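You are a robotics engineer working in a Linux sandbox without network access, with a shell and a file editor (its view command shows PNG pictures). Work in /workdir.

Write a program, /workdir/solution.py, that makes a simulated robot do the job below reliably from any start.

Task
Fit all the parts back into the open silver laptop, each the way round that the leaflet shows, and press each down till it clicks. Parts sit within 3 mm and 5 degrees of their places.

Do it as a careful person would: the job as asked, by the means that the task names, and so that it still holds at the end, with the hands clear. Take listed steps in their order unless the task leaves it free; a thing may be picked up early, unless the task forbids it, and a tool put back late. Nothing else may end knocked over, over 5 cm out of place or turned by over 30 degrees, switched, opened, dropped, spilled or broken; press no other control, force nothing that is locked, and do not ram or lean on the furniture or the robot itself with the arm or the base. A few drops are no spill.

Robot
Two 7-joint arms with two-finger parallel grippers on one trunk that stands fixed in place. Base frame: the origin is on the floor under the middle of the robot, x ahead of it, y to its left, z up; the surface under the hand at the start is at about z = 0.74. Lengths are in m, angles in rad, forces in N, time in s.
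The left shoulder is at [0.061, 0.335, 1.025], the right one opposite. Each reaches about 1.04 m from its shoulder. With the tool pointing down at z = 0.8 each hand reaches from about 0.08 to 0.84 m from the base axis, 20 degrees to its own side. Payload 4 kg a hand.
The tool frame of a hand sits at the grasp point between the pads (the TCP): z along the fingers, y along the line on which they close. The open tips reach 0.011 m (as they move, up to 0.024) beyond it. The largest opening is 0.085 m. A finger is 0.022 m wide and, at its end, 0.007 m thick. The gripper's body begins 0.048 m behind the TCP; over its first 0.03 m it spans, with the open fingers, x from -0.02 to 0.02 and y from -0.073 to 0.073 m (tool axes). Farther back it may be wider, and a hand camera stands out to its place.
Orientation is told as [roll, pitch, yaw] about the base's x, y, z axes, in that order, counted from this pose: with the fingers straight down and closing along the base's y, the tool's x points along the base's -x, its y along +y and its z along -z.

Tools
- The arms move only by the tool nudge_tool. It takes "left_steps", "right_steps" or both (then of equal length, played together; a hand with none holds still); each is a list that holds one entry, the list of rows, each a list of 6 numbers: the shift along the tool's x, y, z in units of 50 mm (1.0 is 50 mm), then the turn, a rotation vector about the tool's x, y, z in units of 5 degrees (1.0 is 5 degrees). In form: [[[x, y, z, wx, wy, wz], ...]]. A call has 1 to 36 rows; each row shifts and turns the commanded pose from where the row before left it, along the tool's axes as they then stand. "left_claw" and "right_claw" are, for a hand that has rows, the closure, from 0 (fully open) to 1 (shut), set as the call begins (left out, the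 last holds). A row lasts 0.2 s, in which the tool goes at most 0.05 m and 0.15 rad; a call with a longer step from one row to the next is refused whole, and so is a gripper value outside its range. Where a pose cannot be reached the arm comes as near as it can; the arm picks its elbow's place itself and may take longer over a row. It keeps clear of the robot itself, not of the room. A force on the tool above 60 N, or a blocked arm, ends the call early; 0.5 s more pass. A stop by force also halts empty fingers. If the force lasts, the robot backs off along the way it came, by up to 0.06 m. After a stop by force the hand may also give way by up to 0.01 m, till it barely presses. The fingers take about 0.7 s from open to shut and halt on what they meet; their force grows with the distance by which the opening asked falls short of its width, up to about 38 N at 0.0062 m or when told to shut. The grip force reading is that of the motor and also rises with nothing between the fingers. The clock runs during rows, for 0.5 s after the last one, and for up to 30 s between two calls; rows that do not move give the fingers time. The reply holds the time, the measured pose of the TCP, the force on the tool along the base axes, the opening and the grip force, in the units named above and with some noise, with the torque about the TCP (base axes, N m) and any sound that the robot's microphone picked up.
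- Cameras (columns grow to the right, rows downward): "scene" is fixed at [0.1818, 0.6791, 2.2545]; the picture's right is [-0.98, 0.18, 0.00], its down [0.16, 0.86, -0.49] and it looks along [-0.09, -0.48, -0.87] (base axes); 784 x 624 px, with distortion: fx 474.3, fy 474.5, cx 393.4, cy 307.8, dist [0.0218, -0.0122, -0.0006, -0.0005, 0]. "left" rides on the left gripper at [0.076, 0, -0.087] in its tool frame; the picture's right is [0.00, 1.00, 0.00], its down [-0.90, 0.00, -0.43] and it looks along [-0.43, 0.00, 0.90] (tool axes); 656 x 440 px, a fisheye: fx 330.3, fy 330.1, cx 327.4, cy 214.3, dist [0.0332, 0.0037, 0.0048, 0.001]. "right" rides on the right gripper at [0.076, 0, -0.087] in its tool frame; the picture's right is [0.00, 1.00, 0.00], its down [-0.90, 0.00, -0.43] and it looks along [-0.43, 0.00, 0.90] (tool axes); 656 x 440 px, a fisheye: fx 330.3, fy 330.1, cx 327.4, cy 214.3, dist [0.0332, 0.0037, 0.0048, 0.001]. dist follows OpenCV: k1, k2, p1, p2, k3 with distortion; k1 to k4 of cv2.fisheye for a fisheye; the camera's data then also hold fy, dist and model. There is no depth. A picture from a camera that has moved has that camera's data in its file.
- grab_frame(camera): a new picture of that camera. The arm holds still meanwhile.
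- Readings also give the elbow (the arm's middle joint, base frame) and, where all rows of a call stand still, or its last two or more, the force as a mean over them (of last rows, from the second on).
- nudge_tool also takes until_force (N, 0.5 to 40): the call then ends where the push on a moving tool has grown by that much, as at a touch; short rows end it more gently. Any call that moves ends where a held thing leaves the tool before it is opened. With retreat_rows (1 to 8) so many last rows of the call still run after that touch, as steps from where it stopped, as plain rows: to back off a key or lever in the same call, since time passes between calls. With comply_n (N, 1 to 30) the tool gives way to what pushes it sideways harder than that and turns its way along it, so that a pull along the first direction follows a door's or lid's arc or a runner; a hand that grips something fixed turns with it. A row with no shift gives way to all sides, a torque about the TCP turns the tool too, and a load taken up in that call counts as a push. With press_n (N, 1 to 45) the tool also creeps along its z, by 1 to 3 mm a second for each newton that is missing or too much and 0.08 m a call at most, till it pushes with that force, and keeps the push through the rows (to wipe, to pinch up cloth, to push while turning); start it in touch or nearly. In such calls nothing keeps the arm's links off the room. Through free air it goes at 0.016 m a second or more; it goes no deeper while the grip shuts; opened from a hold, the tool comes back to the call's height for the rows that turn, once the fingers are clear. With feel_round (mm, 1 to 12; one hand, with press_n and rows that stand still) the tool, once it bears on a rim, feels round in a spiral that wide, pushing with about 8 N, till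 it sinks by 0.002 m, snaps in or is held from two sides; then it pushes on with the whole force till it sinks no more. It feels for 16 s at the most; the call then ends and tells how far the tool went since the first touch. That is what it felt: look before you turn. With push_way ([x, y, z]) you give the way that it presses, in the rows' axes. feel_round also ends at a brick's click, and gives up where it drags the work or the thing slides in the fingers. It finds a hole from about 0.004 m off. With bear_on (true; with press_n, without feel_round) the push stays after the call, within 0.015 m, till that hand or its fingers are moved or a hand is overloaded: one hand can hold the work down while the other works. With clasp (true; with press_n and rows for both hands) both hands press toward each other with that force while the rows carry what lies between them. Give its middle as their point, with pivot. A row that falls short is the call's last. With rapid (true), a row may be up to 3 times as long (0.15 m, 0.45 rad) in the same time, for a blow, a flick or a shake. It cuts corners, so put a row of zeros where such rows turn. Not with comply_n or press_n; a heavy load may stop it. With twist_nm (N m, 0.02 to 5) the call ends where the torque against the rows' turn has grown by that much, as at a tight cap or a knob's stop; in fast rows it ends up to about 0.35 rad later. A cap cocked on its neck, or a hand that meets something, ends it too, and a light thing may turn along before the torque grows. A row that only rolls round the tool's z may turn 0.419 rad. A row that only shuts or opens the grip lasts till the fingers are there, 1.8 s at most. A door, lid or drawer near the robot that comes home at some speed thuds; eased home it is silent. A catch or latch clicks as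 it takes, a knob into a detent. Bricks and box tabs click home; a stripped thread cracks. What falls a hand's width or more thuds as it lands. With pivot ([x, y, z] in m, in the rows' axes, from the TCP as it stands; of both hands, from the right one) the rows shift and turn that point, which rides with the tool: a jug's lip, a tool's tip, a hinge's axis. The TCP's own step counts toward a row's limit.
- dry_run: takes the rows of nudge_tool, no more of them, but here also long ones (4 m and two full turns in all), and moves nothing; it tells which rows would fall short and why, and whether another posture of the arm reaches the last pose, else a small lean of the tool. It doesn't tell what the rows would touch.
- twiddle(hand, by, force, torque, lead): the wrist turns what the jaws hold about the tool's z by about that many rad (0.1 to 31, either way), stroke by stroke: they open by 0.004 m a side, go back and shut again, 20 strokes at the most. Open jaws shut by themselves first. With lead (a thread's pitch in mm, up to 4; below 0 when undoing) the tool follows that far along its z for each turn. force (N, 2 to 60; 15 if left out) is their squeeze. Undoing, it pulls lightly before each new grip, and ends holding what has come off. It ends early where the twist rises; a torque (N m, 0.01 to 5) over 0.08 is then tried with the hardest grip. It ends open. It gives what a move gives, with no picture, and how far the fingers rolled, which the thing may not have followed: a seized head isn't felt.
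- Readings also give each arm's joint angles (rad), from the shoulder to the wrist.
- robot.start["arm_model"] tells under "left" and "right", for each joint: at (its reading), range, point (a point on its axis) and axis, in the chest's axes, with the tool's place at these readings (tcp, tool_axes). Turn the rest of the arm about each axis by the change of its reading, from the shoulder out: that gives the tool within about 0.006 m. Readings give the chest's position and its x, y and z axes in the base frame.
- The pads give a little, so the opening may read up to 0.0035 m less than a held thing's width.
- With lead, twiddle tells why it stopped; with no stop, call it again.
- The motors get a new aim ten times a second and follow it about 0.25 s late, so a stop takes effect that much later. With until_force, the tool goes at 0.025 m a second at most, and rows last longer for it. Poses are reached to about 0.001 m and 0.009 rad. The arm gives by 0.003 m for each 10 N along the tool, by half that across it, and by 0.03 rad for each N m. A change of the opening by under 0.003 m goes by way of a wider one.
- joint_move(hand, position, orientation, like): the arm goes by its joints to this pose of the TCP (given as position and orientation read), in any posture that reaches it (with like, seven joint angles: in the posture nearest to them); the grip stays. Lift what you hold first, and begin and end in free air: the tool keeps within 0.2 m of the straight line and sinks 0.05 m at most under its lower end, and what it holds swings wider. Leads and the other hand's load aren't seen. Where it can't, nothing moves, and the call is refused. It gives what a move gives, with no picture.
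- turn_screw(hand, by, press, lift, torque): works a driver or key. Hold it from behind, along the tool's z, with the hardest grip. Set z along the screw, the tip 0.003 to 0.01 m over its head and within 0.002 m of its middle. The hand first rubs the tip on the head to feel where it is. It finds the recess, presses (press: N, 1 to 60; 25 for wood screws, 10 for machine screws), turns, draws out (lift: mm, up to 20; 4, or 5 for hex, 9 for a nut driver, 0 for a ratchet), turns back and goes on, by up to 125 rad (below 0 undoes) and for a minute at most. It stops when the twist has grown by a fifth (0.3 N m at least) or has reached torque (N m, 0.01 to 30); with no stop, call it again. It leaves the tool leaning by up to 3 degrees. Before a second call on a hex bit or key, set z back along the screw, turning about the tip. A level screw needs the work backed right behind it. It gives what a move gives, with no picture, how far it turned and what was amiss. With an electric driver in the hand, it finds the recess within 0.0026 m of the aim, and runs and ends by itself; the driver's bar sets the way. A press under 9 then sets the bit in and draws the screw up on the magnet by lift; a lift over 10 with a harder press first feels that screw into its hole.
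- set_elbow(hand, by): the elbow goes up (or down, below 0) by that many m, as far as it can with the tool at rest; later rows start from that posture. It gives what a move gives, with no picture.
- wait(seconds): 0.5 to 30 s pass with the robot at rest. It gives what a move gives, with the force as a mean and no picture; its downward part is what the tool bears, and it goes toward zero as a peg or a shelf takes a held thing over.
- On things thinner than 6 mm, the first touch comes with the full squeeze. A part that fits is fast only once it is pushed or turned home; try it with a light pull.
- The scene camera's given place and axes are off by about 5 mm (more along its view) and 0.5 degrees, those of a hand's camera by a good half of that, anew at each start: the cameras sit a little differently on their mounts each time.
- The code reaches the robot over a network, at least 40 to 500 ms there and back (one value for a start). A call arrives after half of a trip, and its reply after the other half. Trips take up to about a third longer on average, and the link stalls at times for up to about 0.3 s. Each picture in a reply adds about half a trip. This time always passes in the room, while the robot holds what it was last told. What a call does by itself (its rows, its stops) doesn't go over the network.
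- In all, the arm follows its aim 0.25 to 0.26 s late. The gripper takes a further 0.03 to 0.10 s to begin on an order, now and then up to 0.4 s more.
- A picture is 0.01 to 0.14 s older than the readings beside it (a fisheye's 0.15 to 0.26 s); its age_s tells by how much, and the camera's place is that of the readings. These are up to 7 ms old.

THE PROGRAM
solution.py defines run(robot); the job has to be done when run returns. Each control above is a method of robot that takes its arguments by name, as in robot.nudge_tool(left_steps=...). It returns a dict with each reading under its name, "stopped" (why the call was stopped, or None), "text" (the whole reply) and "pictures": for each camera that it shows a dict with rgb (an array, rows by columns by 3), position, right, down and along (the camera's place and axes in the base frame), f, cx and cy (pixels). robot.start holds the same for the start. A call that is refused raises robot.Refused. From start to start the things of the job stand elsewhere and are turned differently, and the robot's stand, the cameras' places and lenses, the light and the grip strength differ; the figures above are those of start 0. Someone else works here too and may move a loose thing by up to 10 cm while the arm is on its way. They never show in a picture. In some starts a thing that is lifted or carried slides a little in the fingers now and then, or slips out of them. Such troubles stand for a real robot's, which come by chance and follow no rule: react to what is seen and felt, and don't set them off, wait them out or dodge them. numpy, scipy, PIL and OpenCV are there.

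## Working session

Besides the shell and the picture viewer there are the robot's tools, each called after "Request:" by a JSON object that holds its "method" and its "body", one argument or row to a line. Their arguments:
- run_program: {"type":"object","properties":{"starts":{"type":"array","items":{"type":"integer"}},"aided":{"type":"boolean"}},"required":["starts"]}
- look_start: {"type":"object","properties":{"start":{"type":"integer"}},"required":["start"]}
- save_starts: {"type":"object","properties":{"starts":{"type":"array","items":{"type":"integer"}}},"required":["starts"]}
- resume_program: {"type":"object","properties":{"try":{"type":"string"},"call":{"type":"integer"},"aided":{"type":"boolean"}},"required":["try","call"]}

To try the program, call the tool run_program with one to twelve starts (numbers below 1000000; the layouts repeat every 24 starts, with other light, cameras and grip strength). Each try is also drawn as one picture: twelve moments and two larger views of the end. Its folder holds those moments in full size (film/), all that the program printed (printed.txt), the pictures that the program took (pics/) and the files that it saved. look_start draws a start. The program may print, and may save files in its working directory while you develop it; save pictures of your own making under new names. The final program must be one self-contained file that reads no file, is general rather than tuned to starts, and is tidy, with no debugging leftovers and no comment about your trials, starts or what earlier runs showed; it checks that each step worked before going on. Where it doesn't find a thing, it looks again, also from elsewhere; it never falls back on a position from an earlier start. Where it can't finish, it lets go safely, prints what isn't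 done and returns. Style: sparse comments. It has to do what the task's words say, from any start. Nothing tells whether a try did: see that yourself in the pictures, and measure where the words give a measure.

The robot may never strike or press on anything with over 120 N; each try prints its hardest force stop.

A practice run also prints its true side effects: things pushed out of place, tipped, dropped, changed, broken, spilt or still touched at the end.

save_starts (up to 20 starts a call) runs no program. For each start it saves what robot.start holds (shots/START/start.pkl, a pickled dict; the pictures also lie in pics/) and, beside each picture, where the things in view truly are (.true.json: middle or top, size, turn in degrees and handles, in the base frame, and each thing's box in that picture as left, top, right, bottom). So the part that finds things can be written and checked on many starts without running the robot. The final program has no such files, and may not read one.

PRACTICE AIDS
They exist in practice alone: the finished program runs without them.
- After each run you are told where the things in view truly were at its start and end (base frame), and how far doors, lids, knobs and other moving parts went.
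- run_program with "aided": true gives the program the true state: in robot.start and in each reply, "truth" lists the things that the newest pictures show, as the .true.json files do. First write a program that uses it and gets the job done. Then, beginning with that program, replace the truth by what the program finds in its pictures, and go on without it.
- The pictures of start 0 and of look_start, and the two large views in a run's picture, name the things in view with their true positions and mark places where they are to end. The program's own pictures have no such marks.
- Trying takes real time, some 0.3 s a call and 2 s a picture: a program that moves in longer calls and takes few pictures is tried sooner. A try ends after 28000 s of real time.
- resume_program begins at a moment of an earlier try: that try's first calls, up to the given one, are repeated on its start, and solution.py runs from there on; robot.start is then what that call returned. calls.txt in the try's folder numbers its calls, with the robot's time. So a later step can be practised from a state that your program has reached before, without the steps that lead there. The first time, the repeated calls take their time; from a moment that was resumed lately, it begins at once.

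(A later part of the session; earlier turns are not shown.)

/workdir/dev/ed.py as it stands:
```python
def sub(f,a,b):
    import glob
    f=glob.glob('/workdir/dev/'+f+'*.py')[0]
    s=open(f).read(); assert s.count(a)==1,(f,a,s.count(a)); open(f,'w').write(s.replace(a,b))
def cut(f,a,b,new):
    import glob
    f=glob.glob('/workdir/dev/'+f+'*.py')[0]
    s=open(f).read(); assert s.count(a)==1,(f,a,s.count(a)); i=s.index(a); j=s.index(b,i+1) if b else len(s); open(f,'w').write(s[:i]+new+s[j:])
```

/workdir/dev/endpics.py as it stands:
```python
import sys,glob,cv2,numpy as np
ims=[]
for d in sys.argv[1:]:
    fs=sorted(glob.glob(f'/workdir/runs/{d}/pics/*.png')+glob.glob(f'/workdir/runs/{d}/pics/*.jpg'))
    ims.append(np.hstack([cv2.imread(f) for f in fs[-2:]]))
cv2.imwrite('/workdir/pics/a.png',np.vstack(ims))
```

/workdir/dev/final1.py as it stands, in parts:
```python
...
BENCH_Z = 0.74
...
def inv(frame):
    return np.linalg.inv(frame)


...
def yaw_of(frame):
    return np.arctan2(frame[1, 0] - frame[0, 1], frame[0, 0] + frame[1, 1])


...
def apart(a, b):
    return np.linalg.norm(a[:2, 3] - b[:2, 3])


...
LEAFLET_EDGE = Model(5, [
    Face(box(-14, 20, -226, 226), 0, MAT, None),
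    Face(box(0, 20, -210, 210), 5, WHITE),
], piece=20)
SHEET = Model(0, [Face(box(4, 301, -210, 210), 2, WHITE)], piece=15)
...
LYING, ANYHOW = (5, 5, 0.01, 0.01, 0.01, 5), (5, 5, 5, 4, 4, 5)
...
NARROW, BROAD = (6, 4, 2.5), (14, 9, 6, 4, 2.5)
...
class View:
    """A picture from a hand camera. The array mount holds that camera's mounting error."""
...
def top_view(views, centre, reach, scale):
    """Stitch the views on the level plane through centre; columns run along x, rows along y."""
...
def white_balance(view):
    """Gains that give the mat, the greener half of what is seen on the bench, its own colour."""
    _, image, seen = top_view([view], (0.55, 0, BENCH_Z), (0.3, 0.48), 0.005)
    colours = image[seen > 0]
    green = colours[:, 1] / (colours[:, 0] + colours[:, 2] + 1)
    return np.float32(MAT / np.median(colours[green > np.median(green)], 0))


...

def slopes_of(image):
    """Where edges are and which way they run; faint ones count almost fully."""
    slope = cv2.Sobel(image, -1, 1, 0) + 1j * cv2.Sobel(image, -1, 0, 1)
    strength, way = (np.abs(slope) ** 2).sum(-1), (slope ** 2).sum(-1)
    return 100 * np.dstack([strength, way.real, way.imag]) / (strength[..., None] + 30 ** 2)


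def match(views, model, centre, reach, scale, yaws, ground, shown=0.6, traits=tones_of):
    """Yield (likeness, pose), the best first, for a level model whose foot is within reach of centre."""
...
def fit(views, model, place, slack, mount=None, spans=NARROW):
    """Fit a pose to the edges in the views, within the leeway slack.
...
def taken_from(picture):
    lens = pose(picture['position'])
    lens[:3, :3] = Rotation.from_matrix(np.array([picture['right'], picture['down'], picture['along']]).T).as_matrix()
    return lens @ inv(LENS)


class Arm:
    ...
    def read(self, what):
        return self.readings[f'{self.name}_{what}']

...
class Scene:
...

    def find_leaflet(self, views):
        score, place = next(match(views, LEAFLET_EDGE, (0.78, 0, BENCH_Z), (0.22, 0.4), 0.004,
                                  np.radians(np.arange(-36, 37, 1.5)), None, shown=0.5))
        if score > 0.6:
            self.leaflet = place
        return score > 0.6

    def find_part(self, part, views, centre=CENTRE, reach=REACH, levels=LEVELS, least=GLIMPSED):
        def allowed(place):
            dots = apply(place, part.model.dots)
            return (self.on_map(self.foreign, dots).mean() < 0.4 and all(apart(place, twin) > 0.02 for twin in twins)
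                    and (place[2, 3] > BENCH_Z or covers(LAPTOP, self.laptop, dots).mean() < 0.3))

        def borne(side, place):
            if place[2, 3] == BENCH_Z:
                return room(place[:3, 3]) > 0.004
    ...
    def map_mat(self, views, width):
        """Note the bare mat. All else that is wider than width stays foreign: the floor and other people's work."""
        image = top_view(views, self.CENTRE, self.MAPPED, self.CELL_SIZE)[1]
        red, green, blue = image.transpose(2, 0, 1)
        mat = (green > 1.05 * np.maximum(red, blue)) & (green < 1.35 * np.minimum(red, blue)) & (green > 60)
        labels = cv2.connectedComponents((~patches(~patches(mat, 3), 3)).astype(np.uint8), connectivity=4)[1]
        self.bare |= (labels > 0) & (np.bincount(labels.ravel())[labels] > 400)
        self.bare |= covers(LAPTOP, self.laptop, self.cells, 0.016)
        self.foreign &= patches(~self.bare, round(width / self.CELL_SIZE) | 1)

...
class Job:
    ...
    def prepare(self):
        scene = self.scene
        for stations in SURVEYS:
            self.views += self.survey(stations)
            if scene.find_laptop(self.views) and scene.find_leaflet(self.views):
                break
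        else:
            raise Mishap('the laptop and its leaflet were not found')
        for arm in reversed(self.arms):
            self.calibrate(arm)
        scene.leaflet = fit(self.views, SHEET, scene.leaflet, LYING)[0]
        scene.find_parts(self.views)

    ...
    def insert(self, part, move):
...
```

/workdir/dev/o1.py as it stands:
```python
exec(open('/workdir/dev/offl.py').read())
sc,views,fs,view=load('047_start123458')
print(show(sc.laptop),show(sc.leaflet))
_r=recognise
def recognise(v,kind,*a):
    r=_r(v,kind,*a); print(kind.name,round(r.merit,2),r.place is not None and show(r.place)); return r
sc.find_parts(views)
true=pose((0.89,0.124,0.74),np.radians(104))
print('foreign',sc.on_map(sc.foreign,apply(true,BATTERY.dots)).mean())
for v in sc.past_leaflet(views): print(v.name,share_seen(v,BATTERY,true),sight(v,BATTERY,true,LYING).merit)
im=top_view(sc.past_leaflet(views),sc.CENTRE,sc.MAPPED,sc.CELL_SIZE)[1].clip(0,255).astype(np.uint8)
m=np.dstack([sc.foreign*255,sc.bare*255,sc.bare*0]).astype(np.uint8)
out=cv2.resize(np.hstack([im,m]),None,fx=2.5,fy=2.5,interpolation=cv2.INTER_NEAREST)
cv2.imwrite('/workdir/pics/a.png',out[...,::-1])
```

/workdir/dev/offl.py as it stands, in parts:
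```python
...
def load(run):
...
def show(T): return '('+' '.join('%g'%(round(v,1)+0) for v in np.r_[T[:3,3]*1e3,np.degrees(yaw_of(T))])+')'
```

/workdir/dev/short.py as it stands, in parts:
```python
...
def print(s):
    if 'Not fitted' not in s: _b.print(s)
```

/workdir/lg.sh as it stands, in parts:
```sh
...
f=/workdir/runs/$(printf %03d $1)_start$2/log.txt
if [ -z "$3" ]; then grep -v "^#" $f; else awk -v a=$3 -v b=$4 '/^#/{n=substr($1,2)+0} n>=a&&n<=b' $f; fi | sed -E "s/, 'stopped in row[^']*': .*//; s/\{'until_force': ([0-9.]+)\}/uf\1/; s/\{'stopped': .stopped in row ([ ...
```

View /workdir/pics/a.png

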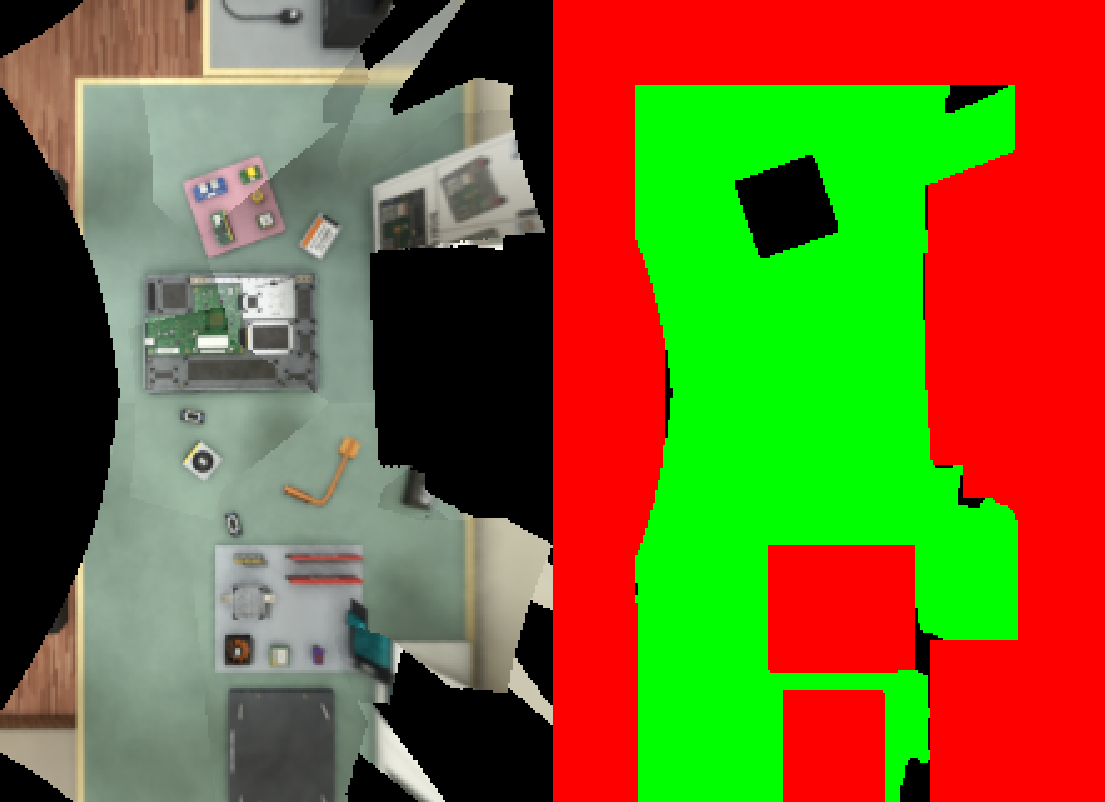

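```bash
cd /workdir && nproc && cat > dev/o2.py <<'E'
import os
os.environ['OMP_NUM_THREADS']=os.environ['OPENBLAS_NUM_THREADS']='1'
exec(open('/workdir/dev/offl.py').read())
import multiprocessing as mp,pickle
cv2.setNumThreads(1)
def one(run):
    try: r=load(run)
    except Exception as e: return run,None
    if r is None: return run,None
    sc,views,fs,view=r
    return run,dict(leaflet=sc.leaflet,laptop=sc.laptop,mounts={v.arm:v.mount.copy() for v in views})
runs=[os.path.basename(d) for d in sorted(glob.glob('/workdir/runs/*')) if len(glob.glob(d+'/pics/*.png'))>=13 and int(os.path.basename(d)[:3])>=18]
print(len(runs))
with mp.Pool() as p: R={k:v for k,v in p.map(one,runs) if v}
pickle.dump(R,open('/workdir/dev/offl.pkl','wb'))
by={}
for k,v in R.items(): by.setdefault(int(k.split('start')[1])%24,[]).append((k,np.r_[v['leaflet'][:2,3]*1e3,np.degrees(yaw_of(v['leaflet']))]))
for l in sorted(by):
    med=np.median([x for _,x in by[l]],0); print(l,len(by[l]),med.round(0),[(k,(x-med).round(0).tolist()) for k,x in by[l] if np.abs(x-med).max()>5])
E
time python dev/o2.py
```

```text
2
122
0 7 [877. -35.  -1.] []
1 6 [775. -72.   2.] []
2 6 [ 798. -217.   -2.] [('045_start7202', [1.0, 7.0, -0.0]), ('047_start123458', [6.0, 133.0, -0.0])]
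3 5 [782.  35.   1.] []
4 8 [797.  54.  -0.] []
5 9 [794.  -1.   2.] []
6 3 [798. -28.  -2.] []
7 6 [ 693. -162.   -1.] []
8 3 [765. -75.  -1.] []
9 13 [780. -47.   1.] []
10 4 [797.  20.   2.] []
11 2 [781. -31.  -1.] []
12 4 [843. -11.   3.] []
13 4 [795.  49.   1.] []
14 5 [832. -90.  -4.] []
15 3 [794. -80.  -0.] []
16 4 [ 770. -141.    4.] []
17 2 [824.  62.   3.] []
18 6 [796.  82.   1.] []
19 2 [762. -32.  -4.] []
20 5 [718. -12.   0.] []
21 5 [778. -26.   5.] []
22 2 [851. -84.  -1.] []
23 5 [848.  77.  -2.] []
real	5m26.046s
user	9m1.885s
sys	0m11.105s
```

```bash
cd /workdir && cat > dev/o3.py <<'E'
exec(open('/workdir/dev/offl.py').read())
sc,views,fs,view=load('047_start123458')
m=[v.mount.copy() for v in views]
for cal in (0,1):
    for v,mm in zip(views,m): v.mount=mm*cal
    for s,p in itertools.islice(match(views, LEAFLET_EDGE, (0.78, 0, BENCH_Z), (0.22, 0.4), 0.004,np.radians(np.arange(-36, 37, 1.5)), None, shown=0.5),9):
        q,sup=fit(views,SHEET,p,LYING); print(cal,round(s,3),show(p),show(q),round(sup,2))
for v in views: v.mount=v.mount*0
im=top_view(views,(0.8,-0.1,0.745),(0.15,0.45),0.002)[1].clip(0,255).astype(np.uint8)
out=np.hstack([cv2.resize(im,(147,440)),cv2.resize(views[4].image,(500,440)).clip(0,255).astype(np.uint8),cv2.resize(views[2].image,(500,440)).clip(0,255).astype(np.uint8)])
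cv2.imwrite('/workdir/pics/a.png',out[...,::-1])
E
python dev/o3.py
```

```text
0 0.69 (800 -88 740 -1.5) (801.8 -84.8 740 -2.4) 0.6
0 0.685 (796 -212 740 -3) (796 -218.9 740 -2.5) 0.82
0 0.681 (800 -120 740 -3) (800.3 -119.3 740 -2.4) 0.51
0 0.663 (804 -68 740 -3) (802.5 -68.8 740 -2.5) 0.35
0 0.659 (800 -144 740 -3) (799.4 -142.4 740 -2.4) 0.41
0 0.656 (796 -176 740 -3) (797.5 -184.6 740 -2.4) 0.53
0 0.649 (804 -44 740 -3) (803.5 -45.3 740 -2.5) 0.34
0 0.622 (792 -232 740 -3) (795.4 -234.4 740 -2.4) 0.47
0 0.601 (792 -256 740 -3) (794.4 -256.6 740 -2.4) 0.42
1 0.69 (804 -84 740 -3) (803.2 -84.4 740 -2.4) 0.61
1 0.685 (796 -212 740 -3) (797.3 -218.4 740 -2.3) 1.0
1 0.674 (804 -108 740 -3) (802 -110.4 740 -2.4) 0.61
1 0.672 (800 -128 740 -3) (801.3 -129.1 740 -2.4) 0.48
1 0.67 (800 -152 740 -3) (800.2 -152.9 740 -2.4) 0.38
1 0.658 (804 -60 740 -3) (804.1 -60.6 740 -2.4) 0.52
1 0.65 (800 -176 740 -3) (799 -183.6 740 -2.4) 0.56
1 0.628 (808 -40 740 -4.5) (805.1 -41.8 740 -2.5) 0.32
1 0.627 (796 -236 740 -3) (796.7 -235.5 740 -2.4) 0.48
```

View /workdir/pics/a.png

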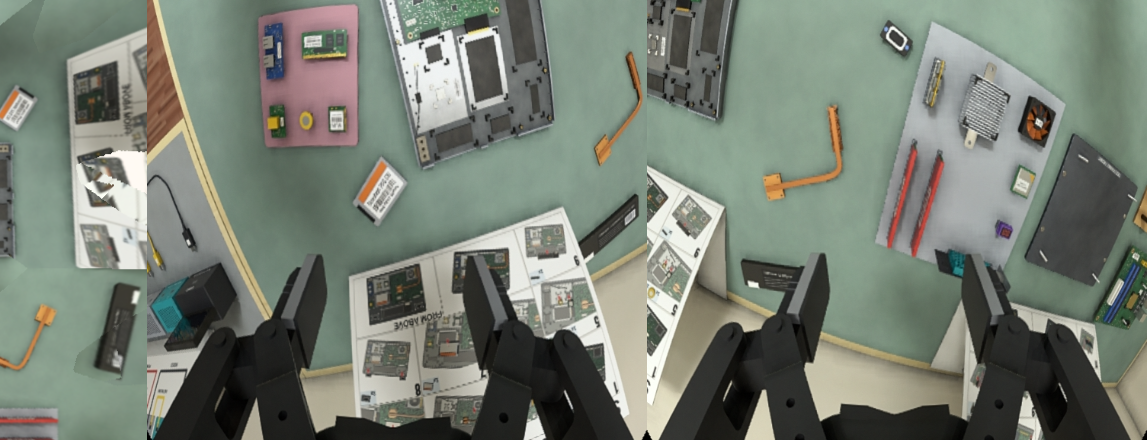

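```bash
cd /workdir && cat >> dev/offl.py <<'E'
def quick(run,rec):
    fs=[f for f in sorted(glob.glob(f'/workdir/runs/{run}/pics/*.png')) if 'scene' not in f]
    bal={}
    def view(f,opening=0.085):
        p=json.load(open(f[:-3]+'json')); p['rgb']=cv2.imread(f)[...,::-1].copy(); a='left' if 'left' in f else 'right'
        v=View(p,taken_from(p),opening,rec['mounts'][a]); v.name=os.path.basename(f); v.arm=a
        if a not in bal: bal[a]=white_balance(v)
        v.image*=bal[a]; return v
    return [view(f) for f in fs[:2]]+[view(f,0.07) for f in fs[2:6]],fs,view
E
cat > dev/o4.py <<'E'
import os,time
os.environ['OMP_NUM_THREADS']=os.environ['OPENBLAS_NUM_THREADS']='1'
exec(open('/workdir/dev/offl.py').read())
import multiprocessing as mp,pickle
cv2.setNumThreads(1)
R=pickle.load(open('/workdir/dev/offl.pkl','rb'))
lay=lambda k:int(k.split('start')[1])%24
T={l:np.median([v['leaflet'] for k,v in R.items() if lay(k)==l],0) for l in range(24)}
def one(run):
    views,_,_=quick(run,R[run]); out=[]
    for cal in (1,0):
        for v in views: v.mount=v.mount*cal
        rows=[]; t=time.process_time()
        for s,p in itertools.islice(match(views, LEAFLET_EDGE, (0.78, 0, BENCH_Z), (0.22, 0.4), 0.004,np.radians(np.arange(-36, 37, 1.5)), None, shown=0.5),12):
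            q,sup=fit(views,SHEET,p,LYING); rows.append((s,sup,apart(q,T[lay(run)])*1e3,apart(p,T[lay(run)])*1e3,time.process_time()-t))
        out.append(rows)
    return run,np.array(out)
with mp.Pool() as p: O=dict(p.map(one,list(R)))
pickle.dump(O,open('/workdir/dev/o4.pkl','wb'))
E
time python dev/o4.py; cat > dev/o5.py <<'E'
import pickle,numpy as np
O=pickle.load(open('/workdir/dev/o4.pkl','rb'))
np.set_printoptions(precision=2,suppress=True,linewidth=170)
print('time',np.mean([o[0,-1,4] for o in O.values()]))
for c in (0,1):
  for name,w in (('score',(1,0)),('support',(0,1)),('mean',(.5,.5))):
    rows=[]
    for k,o in O.items():
        a=o[c]; m=a[:,:2]@w; good=a[:,2]<12; bad=a[:,2]>20
        rows.append((m[good].max(initial=0),m[bad].max(initial=0),a[m.argmax(),2],np.argmax(good)))
    r=np.array(rows); print('cal' if c==0 else 'raw',name,'true min',np.sort(r[:,0])[:4],'bad max',np.sort(r[:,1])[-3:],'margin',np.sort(r[:,0]-r[:,1])[:5],'err',np.sort(r[:,2])[-4:],'rank',r[:,3].max())
E
python dev/o5.py
```

```text
time 1.3567034795462176
cal score true min [0.69 0.69 0.69 0.69] bad max [0.8 0.8 0.8] margin [-0.   -0.    0.02  0.02  0.03] err [  2.96   4.32  72.19 133.14] rank 1.0
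cal support true min [0.66 0.73 0.75 0.77] bad max [0.77 0.79 0.8 ] margin [0.03 0.09 0.1  0.1  0.1 ] err [ 4.32 12.09 12.25 12.37] rank 1.0
cal mean true min [0.75 0.76 0.77 0.78] bad max [0.76 0.77 0.78] margin [0.05 0.08 0.09 0.1  0.1 ] err [2.52 2.56 2.96 4.32] rank 1.0
raw score true min [0.68 0.68 0.68 0.68] bad max [0.79 0.81 0.81] margin [-0.01 -0.    0.02  0.02  0.03] err [  7.87  11.86  64.6  132.69] rank 1.0
raw support true min [0.44 0.45 0.45 0.48] bad max [0.73 0.73 0.75] margin [-0.13 -0.1  -0.1  -0.09 -0.09] err [104.74 104.74 107.69 134.5 ] rank 1.0
raw mean true min [0.6  0.62 0.62 0.62] bad max [0.71 0.73 0.74] margin [-0.01 -0.01  0.02  0.03  0.03] err [ 9.52 11.86 28.76 30.69] rank 1.0
real	3m4.131s
user	5m27.810s
sys	0m1.400s
```

```bash
cd /workdir && cat dev/ed.py && python - <<'E'
s=open('/workdir/dev/o4.py').read()
s=s.replace("def one(run):","""def matness_of(image):
    red, green, blue = image.transpose(2, 0, 1)
    mat = (green > 1.05 * np.maximum(red, blue)) & (green < 1.35 * np.minimum(red, blue)) & (green > 60)
    return mat[..., None] * np.float32((100, 0, 0))
def one(run):""").replace("shown=0.5),12)","shown=0.5,traits=matness_of),8)")
open('/workdir/dev/o4.py','w').write(s)
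E
time python dev/o4.py; python dev/o5.py; python - <<'E'
import pickle,numpy as np
np.set_printoptions(precision=2,suppress=True,linewidth=170)
O=pickle.load(open('/workdir/dev/o4.pkl','rb'))
print(O['047_start123458'][1][:,:4].T)
print(np.sort([o[1,0,3] for o in O.values()])[-8:],np.sort([o[0,0,3] for o in O.values()])[-8:])
E
```

```text
def sub(f,a,b):
    import glob
    f=glob.glob('/workdir/dev/'+f+'*.py')[0]
    s=open(f).read(); assert s.count(a)==1,(f,a,s.count(a)); open(f,'w').write(s.replace(a,b))
def cut(f,a,b,new):
    import glob
    f=glob.glob('/workdir/dev/'+f+'*.py')[0]
    s=open(f).read(); assert s.count(a)==1,(f,a,s.count(a)); i=s.index(a); j=s.index(b,i+1) if b else len(s); open(f,'w').write(s[:i]+new+s[j:])
time 0.9969182285042015
cal score true min [0.76 0.77 0.78 0.8 ] bad max [0.91 0.91 0.92] margin [-0.12 -0.12 -0.04 -0.03 -0.03] err [576.4  576.51 628.29 632.1 ] rank 3.0
cal support true min [0.66 0.74 0.75 0.77] bad max [0.88 0.88 0.91] margin [-0.04  0.05  0.07  0.07  0.08] err [  2.95   4.15   8.96 410.99] rank 3.0
cal mean true min [0.75 0.79 0.81 0.81] bad max [0.88 0.89 0.89] margin [0.05 0.05 0.05 0.05 0.05] err [2.54 2.95 4.15 8.96] rank 3.0
raw score true min [0.75 0.77 0.79 0.79] bad max [0.9 0.9 0.9] margin [-0.13 -0.11 -0.05 -0.04 -0.04] err [630.24 630.32 630.89 631.3 ] rank 3.0
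raw support true min [0.42 0.42 0.43 0.44] bad max [0.9  0.91 0.93] margin [-0.26 -0.23 -0.19 -0.18 -0.17] err [536.47 576.03 620.25 630.32] rank 3.0
raw mean true min [0.66 0.66 0.67 0.67] bad max [0.87 0.88 0.89] margin [-0.11 -0.09 -0.08 -0.07 -0.07] err [536.47 576.03 620.25 630.32] rank 3.0
[[  0.91   0.84   0.82   0.82   0.82   0.81   0.8    0.8 ]
 [  0.81   0.7    0.32   0.78   0.31   0.66   0.34   0.42]
 [  2.23 523.87  25.22 535.84 587.67 504.04  21.82 611.25]
 [  3.03 523.32  21.45 546.01 587.87 500.76  26.66 610.83]]
[522.   578.52 578.52 629.27 629.27 629.27 629.27 629.27] [490.11 495.62 522.   573.76 581.25 581.25 631.03 631.03]
real	2m17.941s
user	4m1.885s
sys	0m4.165s
```

```bash
cd /workdir && cat > dev/o6.py <<'E'
import os,time
os.environ['OMP_NUM_THREADS']=os.environ['OPENBLAS_NUM_THREADS']='1'
exec(open('/workdir/dev/offl.py').read())
import multiprocessing as mp,pickle
cv2.setNumThreads(1)
R=pickle.load(open('/workdir/dev/offl.pkl','rb'))
lay=lambda k:int(k.split('start')[1])%24
T={l:np.median([v['leaflet'] for k,v in R.items() if lay(k)==l],0) for l in range(24)}
def is_mat(image):
    red, green, blue = image.transpose(2, 0, 1)
    return (green > 1.05 * np.maximum(red, blue)) & (green < 1.35 * np.minimum(red, blue)) & (green > 60)
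def surfaces_of(image):
    mat=is_mat(image)
    paper=~mat&(image.min(-1)>0.85*image.max(-1))&(image.max(-1)>140)
    return np.float32(100)*np.dstack([paper*1.0-mat,0*mat,0*mat]).astype(np.float32)
def matness_of(image): return is_mat(image)[...,None]*np.float32((100,0,0))
Y=np.radians(np.arange(-36, 37, 1.5))
def one(run):
    views,_,_=quick(run,R[run]); out=[]
    for v in views: v.mount=v.mount*0
    def rows(g): return [(s,apart(p,T[lay(run)])*1e3) for s,p in itertools.islice(g,8)]
    out.append(rows(match(views, LEAFLET_EDGE, (0.78, 0, BENCH_Z), (0.22, 0.4), 0.004,Y, None, 0.5,surfaces_of)))
    s,p=next(match(views, LEAFLET_EDGE, (0.78, 0, BENCH_Z), (0.22, 0.4), 0.004,Y, None, 0.5))
    out.append(rows(match(views, LEAFLET_EDGE, p[:3,3], 0.21*abs(p[:2,1])+0.015, 0.004,yaw_of(p)+np.radians([-1.5,0,1.5]), None, 0.5,matness_of)))
    return run,np.array(out)
with mp.Pool() as p: O=dict(p.map(one,list(R)))
np.set_printoptions(precision=2,suppress=True,linewidth=170)
for c in (0,1):
    r=np.array([(o[c][o[c][:,1]<12,0].max(initial=0),o[c][o[c][:,1]>18,0].max(initial=0),o[c][o[c][:,1]>60,0].max(initial=0),o[c][0,1]) for o in O.values()])
    print(c,'true',np.sort(r[:,0])[:5],'margin',np.sort(r[:,0]-r[:,1])[:6],'far margin',np.sort(r[:,0]-r[:,2])[:6],'err',np.sort(r[:,3])[-6:],[list(O)[i] for i in np.argsort(r[:,0]-r[:,1])[:4]])
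E
time python dev/o6.py
```

```text
0 true [0.74 0.76 0.76 0.77 0.77] margin [-0.01 -0.    0.01  0.02  0.02  0.03] far margin [-0.01 -0.    0.01  0.02  0.02  0.03] err [  6.96   7.56   7.73   8.91 578.52 578.52] ['034_start16', '043_start16', '035_start8', '029_start2407']
1 true [0.75 0.77 0.79 0.79 0.79] margin [0.04 0.04 0.04 0.04 0.04 0.05] far margin [0.11 0.12 0.12 0.12 0.13 0.13] err [ 6.51  6.6   6.72  6.79  7.56 10.53] ['037_start4804', '047_start77781', '022_start9', '044_start4816']
real	0m56.002s
user	1m33.324s
sys	0m6.330s
```

```bash
cd /workdir && python - <<'E'
s=open('/workdir/dev/o6.py').read()
i=s.index("def one(run):")
s=s[:i]+'''def one(run):
    views,_,_=quick(run,R[run])
    for v in views: v.mount=v.mount*0
    g=match(views, LEAFLET_EDGE, (0.78, 0, BENCH_Z), (0.22, 0.4), 0.004,Y, None, 0.5)
    s,p=next(g)
    s2,p2=next((a,b) for a,b in g if abs((inv(T[lay(run)])@b)[0,3])>0.03 or apart(b,T[lay(run)])>0.21)
    return run,round(s,2),round(s2,2),show(p),show(p2),show(R[run]['laptop'])
with mp.Pool() as p: O=p.map(one,list(R))
for o in sorted(O,key=lambda o:o[1]-o[2])[:12]: print(*o)
print(sorted(o[1] for o in O)[:10])
'''
open('/workdir/dev/o7.py','w').write(s)
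E
time python dev/o7.py
```

```text
046_start7216 0.76 0.68 (768 -144 740 3) (1004 28 740 0) (552.1 -40.4 740 7.6)
044_start4816 0.75 0.63 (764 -144 740 3) (1000 24 740 1.5) (552 -41.1 740 7.5)
047_start123458 0.69 0.51 (800 -84 740 -1.5) (808 12 740 -3) (506.6 -138.2 740 -1)
047_start5930 0.71 0.52 (800 -212 740 -3) (804 0 740 0) (506 -138.5 740 -0.8)
018_start2407 0.68 0.49 (688 -164 740 -3) (700 52 740 -3) (478.2 -27.9 740 11.8)
023_start2407 0.68 0.49 (688 -164 740 -3) (700 52 740 -3) (478.3 -27.9 740 11.9)
034_start4 0.77 0.58 (792 56 740 -1.5) (904 60 740 -4.5) (641.3 55.2 740 -87.1)
037_start4802 0.71 0.51 (796 -208 740 -3) (804 0 740 -1.5) (506.9 -139 740 -0.8)
045_start7202 0.7 0.5 (800 -208 740 -3) (812 0 740 -3) (507 -138.5 740 -0.8)
047_start77781 0.75 0.55 (776 -24 740 6) (756 192 740 6) (585.3 -27 740 -88.7)
021_start23 0.8 0.6 (844 80 740 -1.5) (956 -128 740 3) (512.4 78.6 740 24.9)
024_start2407 0.68 0.48 (688 -164 740 -1.5) (700 64 740 -3) (478 -28.2 740 11.9)
[np.float64(0.68), np.float64(0.68), np.float64(0.68), np.float64(0.68), np.float64(0.69), np.float64(0.69), np.float64(0.7), np.float64(0.7), np.float64(0.7), np.float64(0.71)]
real	0m26.787s
user	0m45.066s
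sys	0m4.414s
```

```bash
cd /workdir && python - <<'E'
import sys; sys.path.insert(0,'dev')
from ed import *
sub('p3','''def slopes_of(image):''','''def is_mat(image):
    red, green, blue = image.transpose(2, 0, 1)
    return (green > 1.05 * np.maximum(red, blue)) & (green < 1.35 * np.minimum(red, blue)) & (green > 60)


def matness_of(image):
    return is_mat(image)[..., None] * np.float32((100, 0, 0))


def slopes_of(image):''')
cut('p5','''        image = top_view(views, self.CENTRE, self.MAPPED, self.CELL_SIZE)[1]''','''        labels =''','''        mat = is_mat(top_view(views, self.CENTRE, self.MAPPED, self.CELL_SIZE)[1])
''')
cut('p5','''    def find_leaflet''','''    def find_part(''','''    def find_leaflet(self, views):
        """Its white foot gives the line on which it stands, and the mat at both its ends the place on that line."""
        turns = np.radians(np.arange(-36, 37, 1.5))
        white, line = next(match(views, LEAFLET_EDGE, (0.74, 0, BENCH_Z), (0.19, 0.4), 0.004, turns, None, 0.5))
        framed, place = next(match(views, LEAFLET_EDGE, line[:3, 3], 0.21 * abs(line[:2, 1]) + 0.015, 0.004,
                                   turns[abs(turns - yaw_of(line)) < 0.04], None, 0.5, matness_of))
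        if white + framed > 1.2:
            self.leaflet = place
        return white + framed > 1.2

''')
sub('p7','''fit(self.views, SHEET, scene.leaflet, LYING)[0]''','''fit(self.views, SHEET, scene.leaflet, LYING, spans=BROAD[1:])[0]''')
s=open('/workdir/dev/o6.py').read()
s=s[:s.index("def is_mat")]+'''def one(run):
    views,_,_=quick(run,R[run]); m=[v.mount for v in views]; sc=Scene()
    for v in views: v.mount=v.mount*0
    ok=sc.find_leaflet(views)
    for v,x in zip(views,m): v.mount=x
    return [ok]+[apart(p,T[lay(run)])*1e3 for p in [sc.leaflet]+[fit(views,SHEET,sc.leaflet,LYING,spans=s)[0] for s in (NARROW,BROAD[1:],BROAD)]]
with mp.Pool() as p: O=np.array(p.map(one,list(R)))
print(O[:,0].mean()); print(np.sort(O[:,1:],0)[-6:].T.round(1))
'''
open('/workdir/dev/o7.py','w').write(s)
E
python dev/o7.py; grep -l "did not close" runs/04[34]*/log.txt; for r in 047_start18273 047_start481929 047_start605114 047_start5930; do echo $r; ls runs/$r/pics/*.png | xargs -n1 basename | sed 's/.png//; s/_left/l/; s/_right/r/' | tail -n +14 | tr '\n' ' '; echo; done
```

```text
1.0
[[ 6.5  6.6  6.7  6.8  7.6 10.5]
 [ 2.5  2.5  3.   3.   4.1  8.5]
 [ 2.4  2.5  2.5  2.5  3.   4.1]
 [ 2.4  2.5  2.5  2.5  3.   4.1]]
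runs/044_start4812/log.txt
runs/044_start4818/log.txt
runs/044_start4819/log.txt
047_start18273
041l 047l 057l 065l 075r 081r 091r 098r 107r 113r 126r 132r 138r 145r 152r 157r 165l 172l 181r 193r 196r 202r 210l 218l 229r 231r 233r 
047_start481929
039l 045l 052l 061l 071r 078r 090r 096r 105r 113r 122r 129r 135r 142r 151r 158r 167l 177r 179r 186r 192r 198r 206l 213l 224r 227r 229r 
047_start605114
039l 048l 058l 066l 076r 083r 094r 100r 110r 117r 129r 136r 142r 148r 155r 162r 168r 175r 183l 193l 196r 204r 212l 220l 225l 236r 238r 240r 
047_start5930
039l 045l 055l 061l 074r 083r 093r 103r 107l 111r 113r 115r 125r 128r 130r 139r 141r 143r 145r 149r 159r 161r 163r 169r 178r 184r 190r 197r 203r 212r 214r 219r 228r 234r 241l 248l 254l 260l 271l 274r 276r 278r 285r 287r 289r 
```

```bash
cd /workdir && sed -i 's/spans=BROAD\[1:\]/spans=BROAD/' dev/p7_job.py && for s in 4812 4818 4819; do grep -B7 "did not close" runs/044_start$s/log.txt | grep -v creep | sed -E 's/ j=\[[^]]*\]//; s/, /,/g; s/ o=\[[^]]*\]//; s/t=[0-9.]+ //' | cut -c1-140 | tail -7; echo; done; python - <<'E'
import cv2,numpy as np
L=[('18273','181_right'),('18273','193_right'),('481929','167_left'),('481929','177_right'),('605114','183_left'),('605114','193_right'),('5930','115_right'),('5930','125_right'),('5930','130_right'),('5930','145_right')]
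ims=[cv2.imread(f'/workdir/runs/047_start{a}/pics/{b}.png')[60:280,200:460] for a,b in L]
cv2.imwrite('/workdir/pics/a.png',np.vstack([np.hstack(ims[0::2]),np.hstack(ims[1::2])]))
E
```

```text
#40 l n=15 d=[0.3,-0.2,52.0] {'until_force': 5} p=[689.4,437.2,767.7] F=[-0.1,0.0,0.7] w=0.0203 g=0.0 
#41 l n=1 d=[0.2,-0.4,0.6] {'until_force': 5} p=[689.6,437.2,768.2] F=[-0.1,0.0,0.4] w=0.0203 g=0.1 
#42 l n=1 d=[0.1,-0.4,0.9] {'until_force': 5} p=[689.5,437.2,767.2] F=[-0.1,0.5,-0.3] w=0.0203 g=0.1 
#43 l n=2 d=[0.0,0.0,0.0] {'claw': 0.976} p=[689.5,437.2,767.2] F=[-0.05,-0.13,0.06] w=0.0025 g=0.0 
#44 l n=3 d=[0.0,0.0,0.0] {'claw': 0.765} p=[689.5,437.2,767.2] F=[0.15,-0.13,-0.14] w=0.02 g=0.0 
#45 l n=3 d=[0.0,0.0,-25.0]  p=[690.8,437.3,791.7] F=[0.6,-0.3,-0.1] w=0.02 g=0.1 
  !! grasp the fingers did not close on it as they should

#193 l n=15 d=[-18.7,-0.9,48.5] {'until_force': 5} p=[852.2,372.5,770.0] F=[0.2,0.1,-0.5] w=0.0339 g=0.2 
#194 l n=1 d=[-1.0,-0.7,0.4] {'until_force': 5} p=[852.0,373.6,769.9] F=[1.4,-1.0,-0.1] w=0.0339 g=0.0 
#195 l n=1 d=[-0.5,-0.1,0.6] {'until_force': 5} p=[851.9,373.6,768.8] F=[0.5,0.5,-0.4] w=0.0339 g=0.1 
#196 l n=2 d=[0.0,0.0,0.0] {'claw': 0.812} p=[851.8,373.6,768.8] F=[0.11,0.29,0.06] w=0.0158 g=0.0 
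#197 l n=3 d=[0.0,0.0,0.0] {'claw': 0.6} p=[851.8,373.7,768.8] F=[0.06,-0.24,0.07] w=0.0338 g=0.1 
#198 l n=3 d=[8.6,0.0,-23.5]  p=[852.1,373.8,794.4] F=[0.1,-0.6,0.9] w=0.0338 g=0.1 
  !! grasp the fingers did not close on it as they should

  recognise speaker r=0.02 0.91 (667.6 407.9 740 6.6) 
#189 l n=15 d=[-0.3,-1.1,52.0] {'until_force': 5} p=[666.0,407.7,767.7] F=[-0.7,0.2,0.0] w=0.034 g=0.0 
#190 l n=1 d=[1.1,0.0,0.8] {'until_force': 5} p=[666.9,408.0,766.5] F=[0.2,0.2,0.1] w=0.034 g=0.0 
#191 l n=2 d=[0.0,0.0,0.0] {'claw': 0.812} p=[666.9,408.0,766.6] F=[-0.04,0.08,-0.26] w=0.0161 g=0.0 
#192 l n=3 d=[0.0,0.0,0.0] {'claw': 0.6} p=[666.9,408.0,766.6] F=[0.14,-0.02,-0.16] w=0.034 g=0.1 
#193 l n=3 d=[0.0,0.0,-25.0]  p=[667.3,408.0,791.4] F=[-0.2,-0.9,0.3] w=0.034 g=0.0 
  !! grasp the fingers did not close on it as they should
[ WARN:0@0.051] global loadsave.cpp:275 findDecoder imread_('/workdir/runs/047_start605114/pics/193_right.png'): can't open/read file: check file path/integrity
Traceback (most recent call last):
  File "<stdin>", line 3, in <module>
TypeError: 'NoneType' object is not subscriptable
```

View /workdir/pics/a.png

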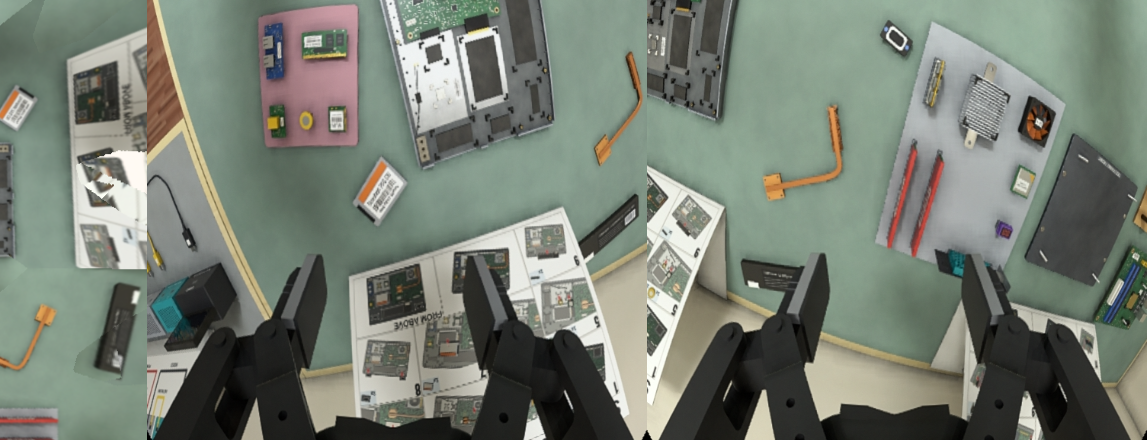

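```bash
cd /workdir && for s in 4812 4818 4819; do grep -v "^#" runs/044_start$s/log.txt | grep -B1 -A1 "did not close" | cut -c1-100; done; python - <<'E'
import cv2,numpy as np,glob
L=[('18273','181'),('18273','193'),('481929','167'),('481929','177'),('605114','183'),('605114','193'),('5930','115'),('5930','125'),('5930','130'),('5930','145')]
ims=[cv2.imread(glob.glob(f'/workdir/runs/047_start{a}/pics/{b}*.png')[0])[60:320,200:460] for a,b in L]
cv2.imwrite('/workdir/pics/b.png',np.vstack([np.hstack(ims[0::2]),np.hstack(ims[1::2])]))
E
```

```text
  recognise heat pipe r=0.02 0.99 (688.3 403.8 740 -2.4) 
  !! grasp the fingers did not close on it as they should
  next_move == heat pipe insert left cost 3.4 w=8 frame (0 34 26.9 180) to (430.7 -76.5 754.6 9.7)
  recognise speaker r=0.02 0.95 (855.2 371.8 740 147.4) 
  !! grasp the fingers did not close on it as they should
  next_move == speaker insert left cost 6.5 w=22 frame (4 0 28.9 0 20 0) to (689.1 -72.8 750.6 175.6
  recognise speaker r=0.02 0.91 (667.6 407.9 740 6.6) 
  !! grasp the fingers did not close on it as they should
  next_move == speaker shift left cost 5.0 w=44 frame (0 0 25.9 90) to (500 250 740 -23.5)
```

View /workdir/pics/b.png

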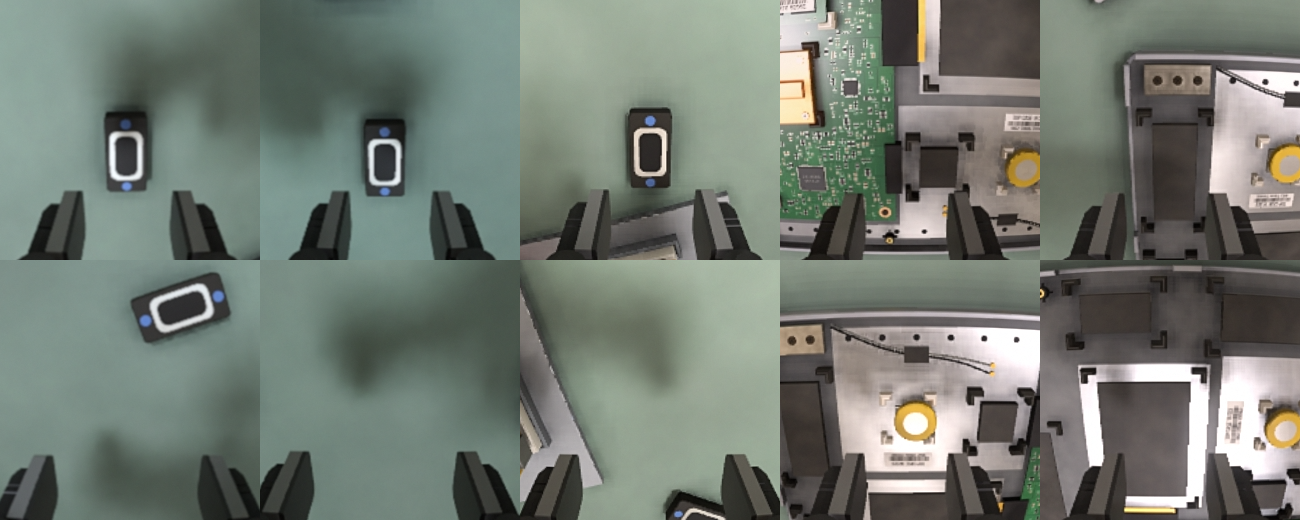

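```bash
cd /workdir && cat dev/p[0-9]_*.py > solution.py && awk 'length>120' solution.py | wc -l && diff dev/final1.py solution.py; python -c "import solution"; rm -rf __pycache__; python dev/o1.py | grep -E "battery|^\(" ; python dev/endpics.py 047_start605114 047_start777777; python -c "
import cv2; cv2.imwrite('pics/a.png',cv2.resize(cv2.imread('pics/a.png'),None,fx=.65,fy=.65,interpolation=cv2.INTER_AREA))"
```

```text
0
414a415,423
> def is_mat(image):
>     red, green, blue = image.transpose(2, 0, 1)
>     return (green > 1.05 * np.maximum(red, blue)) & (green < 1.35 * np.minimum(red, blue)) & (green > 60)
> 
> 
> def matness_of(image):
>     return is_mat(image)[..., None] * np.float32((100, 0, 0))
> 
> 
927,929c936,941
<         score, place = next(match(views, LEAFLET_EDGE, (0.78, 0, BENCH_Z), (0.22, 0.4), 0.004,
<                                   np.radians(np.arange(-36, 37, 1.5)), None, shown=0.5))
<         if score > 0.6:
---
>         """Its white foot gives the line on which it stands, and the mat at both its ends the place on that line."""
>         turns = np.radians(np.arange(-36, 37, 1.5))
>         white, line = next(match(views, LEAFLET_EDGE, (0.74, 0, BENCH_Z), (0.19, 0.4), 0.004, turns, None, 0.5))
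>         framed, place = next(match(views, LEAFLET_EDGE, line[:3, 3], 0.21 * abs(line[:2, 1]) + 0.015, 0.004,
>                                    turns[abs(turns - yaw_of(line)) < 0.04], None, 0.5, matness_of))
>         if white + framed > 1.2:
931c943
<         return score > 0.6
---
>         return white + framed > 1.2
987,989c999
<         image = top_view(views, self.CENTRE, self.MAPPED, self.CELL_SIZE)[1]
<         red, green, blue = image.transpose(2, 0, 1)
<         mat = (green > 1.05 * np.maximum(red, blue)) & (green < 1.35 * np.minimum(red, blue)) & (green > 60)
---
>         mat = is_mat(top_view(views, self.CENTRE, self.MAPPED, self.CELL_SIZE)[1])
1410c1420
<         scene.leaflet = fit(self.views, SHEET, scene.leaflet, LYING)[0]
---
>         scene.leaflet = fit(self.views, SHEET, scene.leaflet, LYING, spans=BROAD)[0]
(506.6 -138.2 740 -1) (797.3 -218.4 740 -2.3)
battery 0.92 (891 124.1 740 103.3)
```

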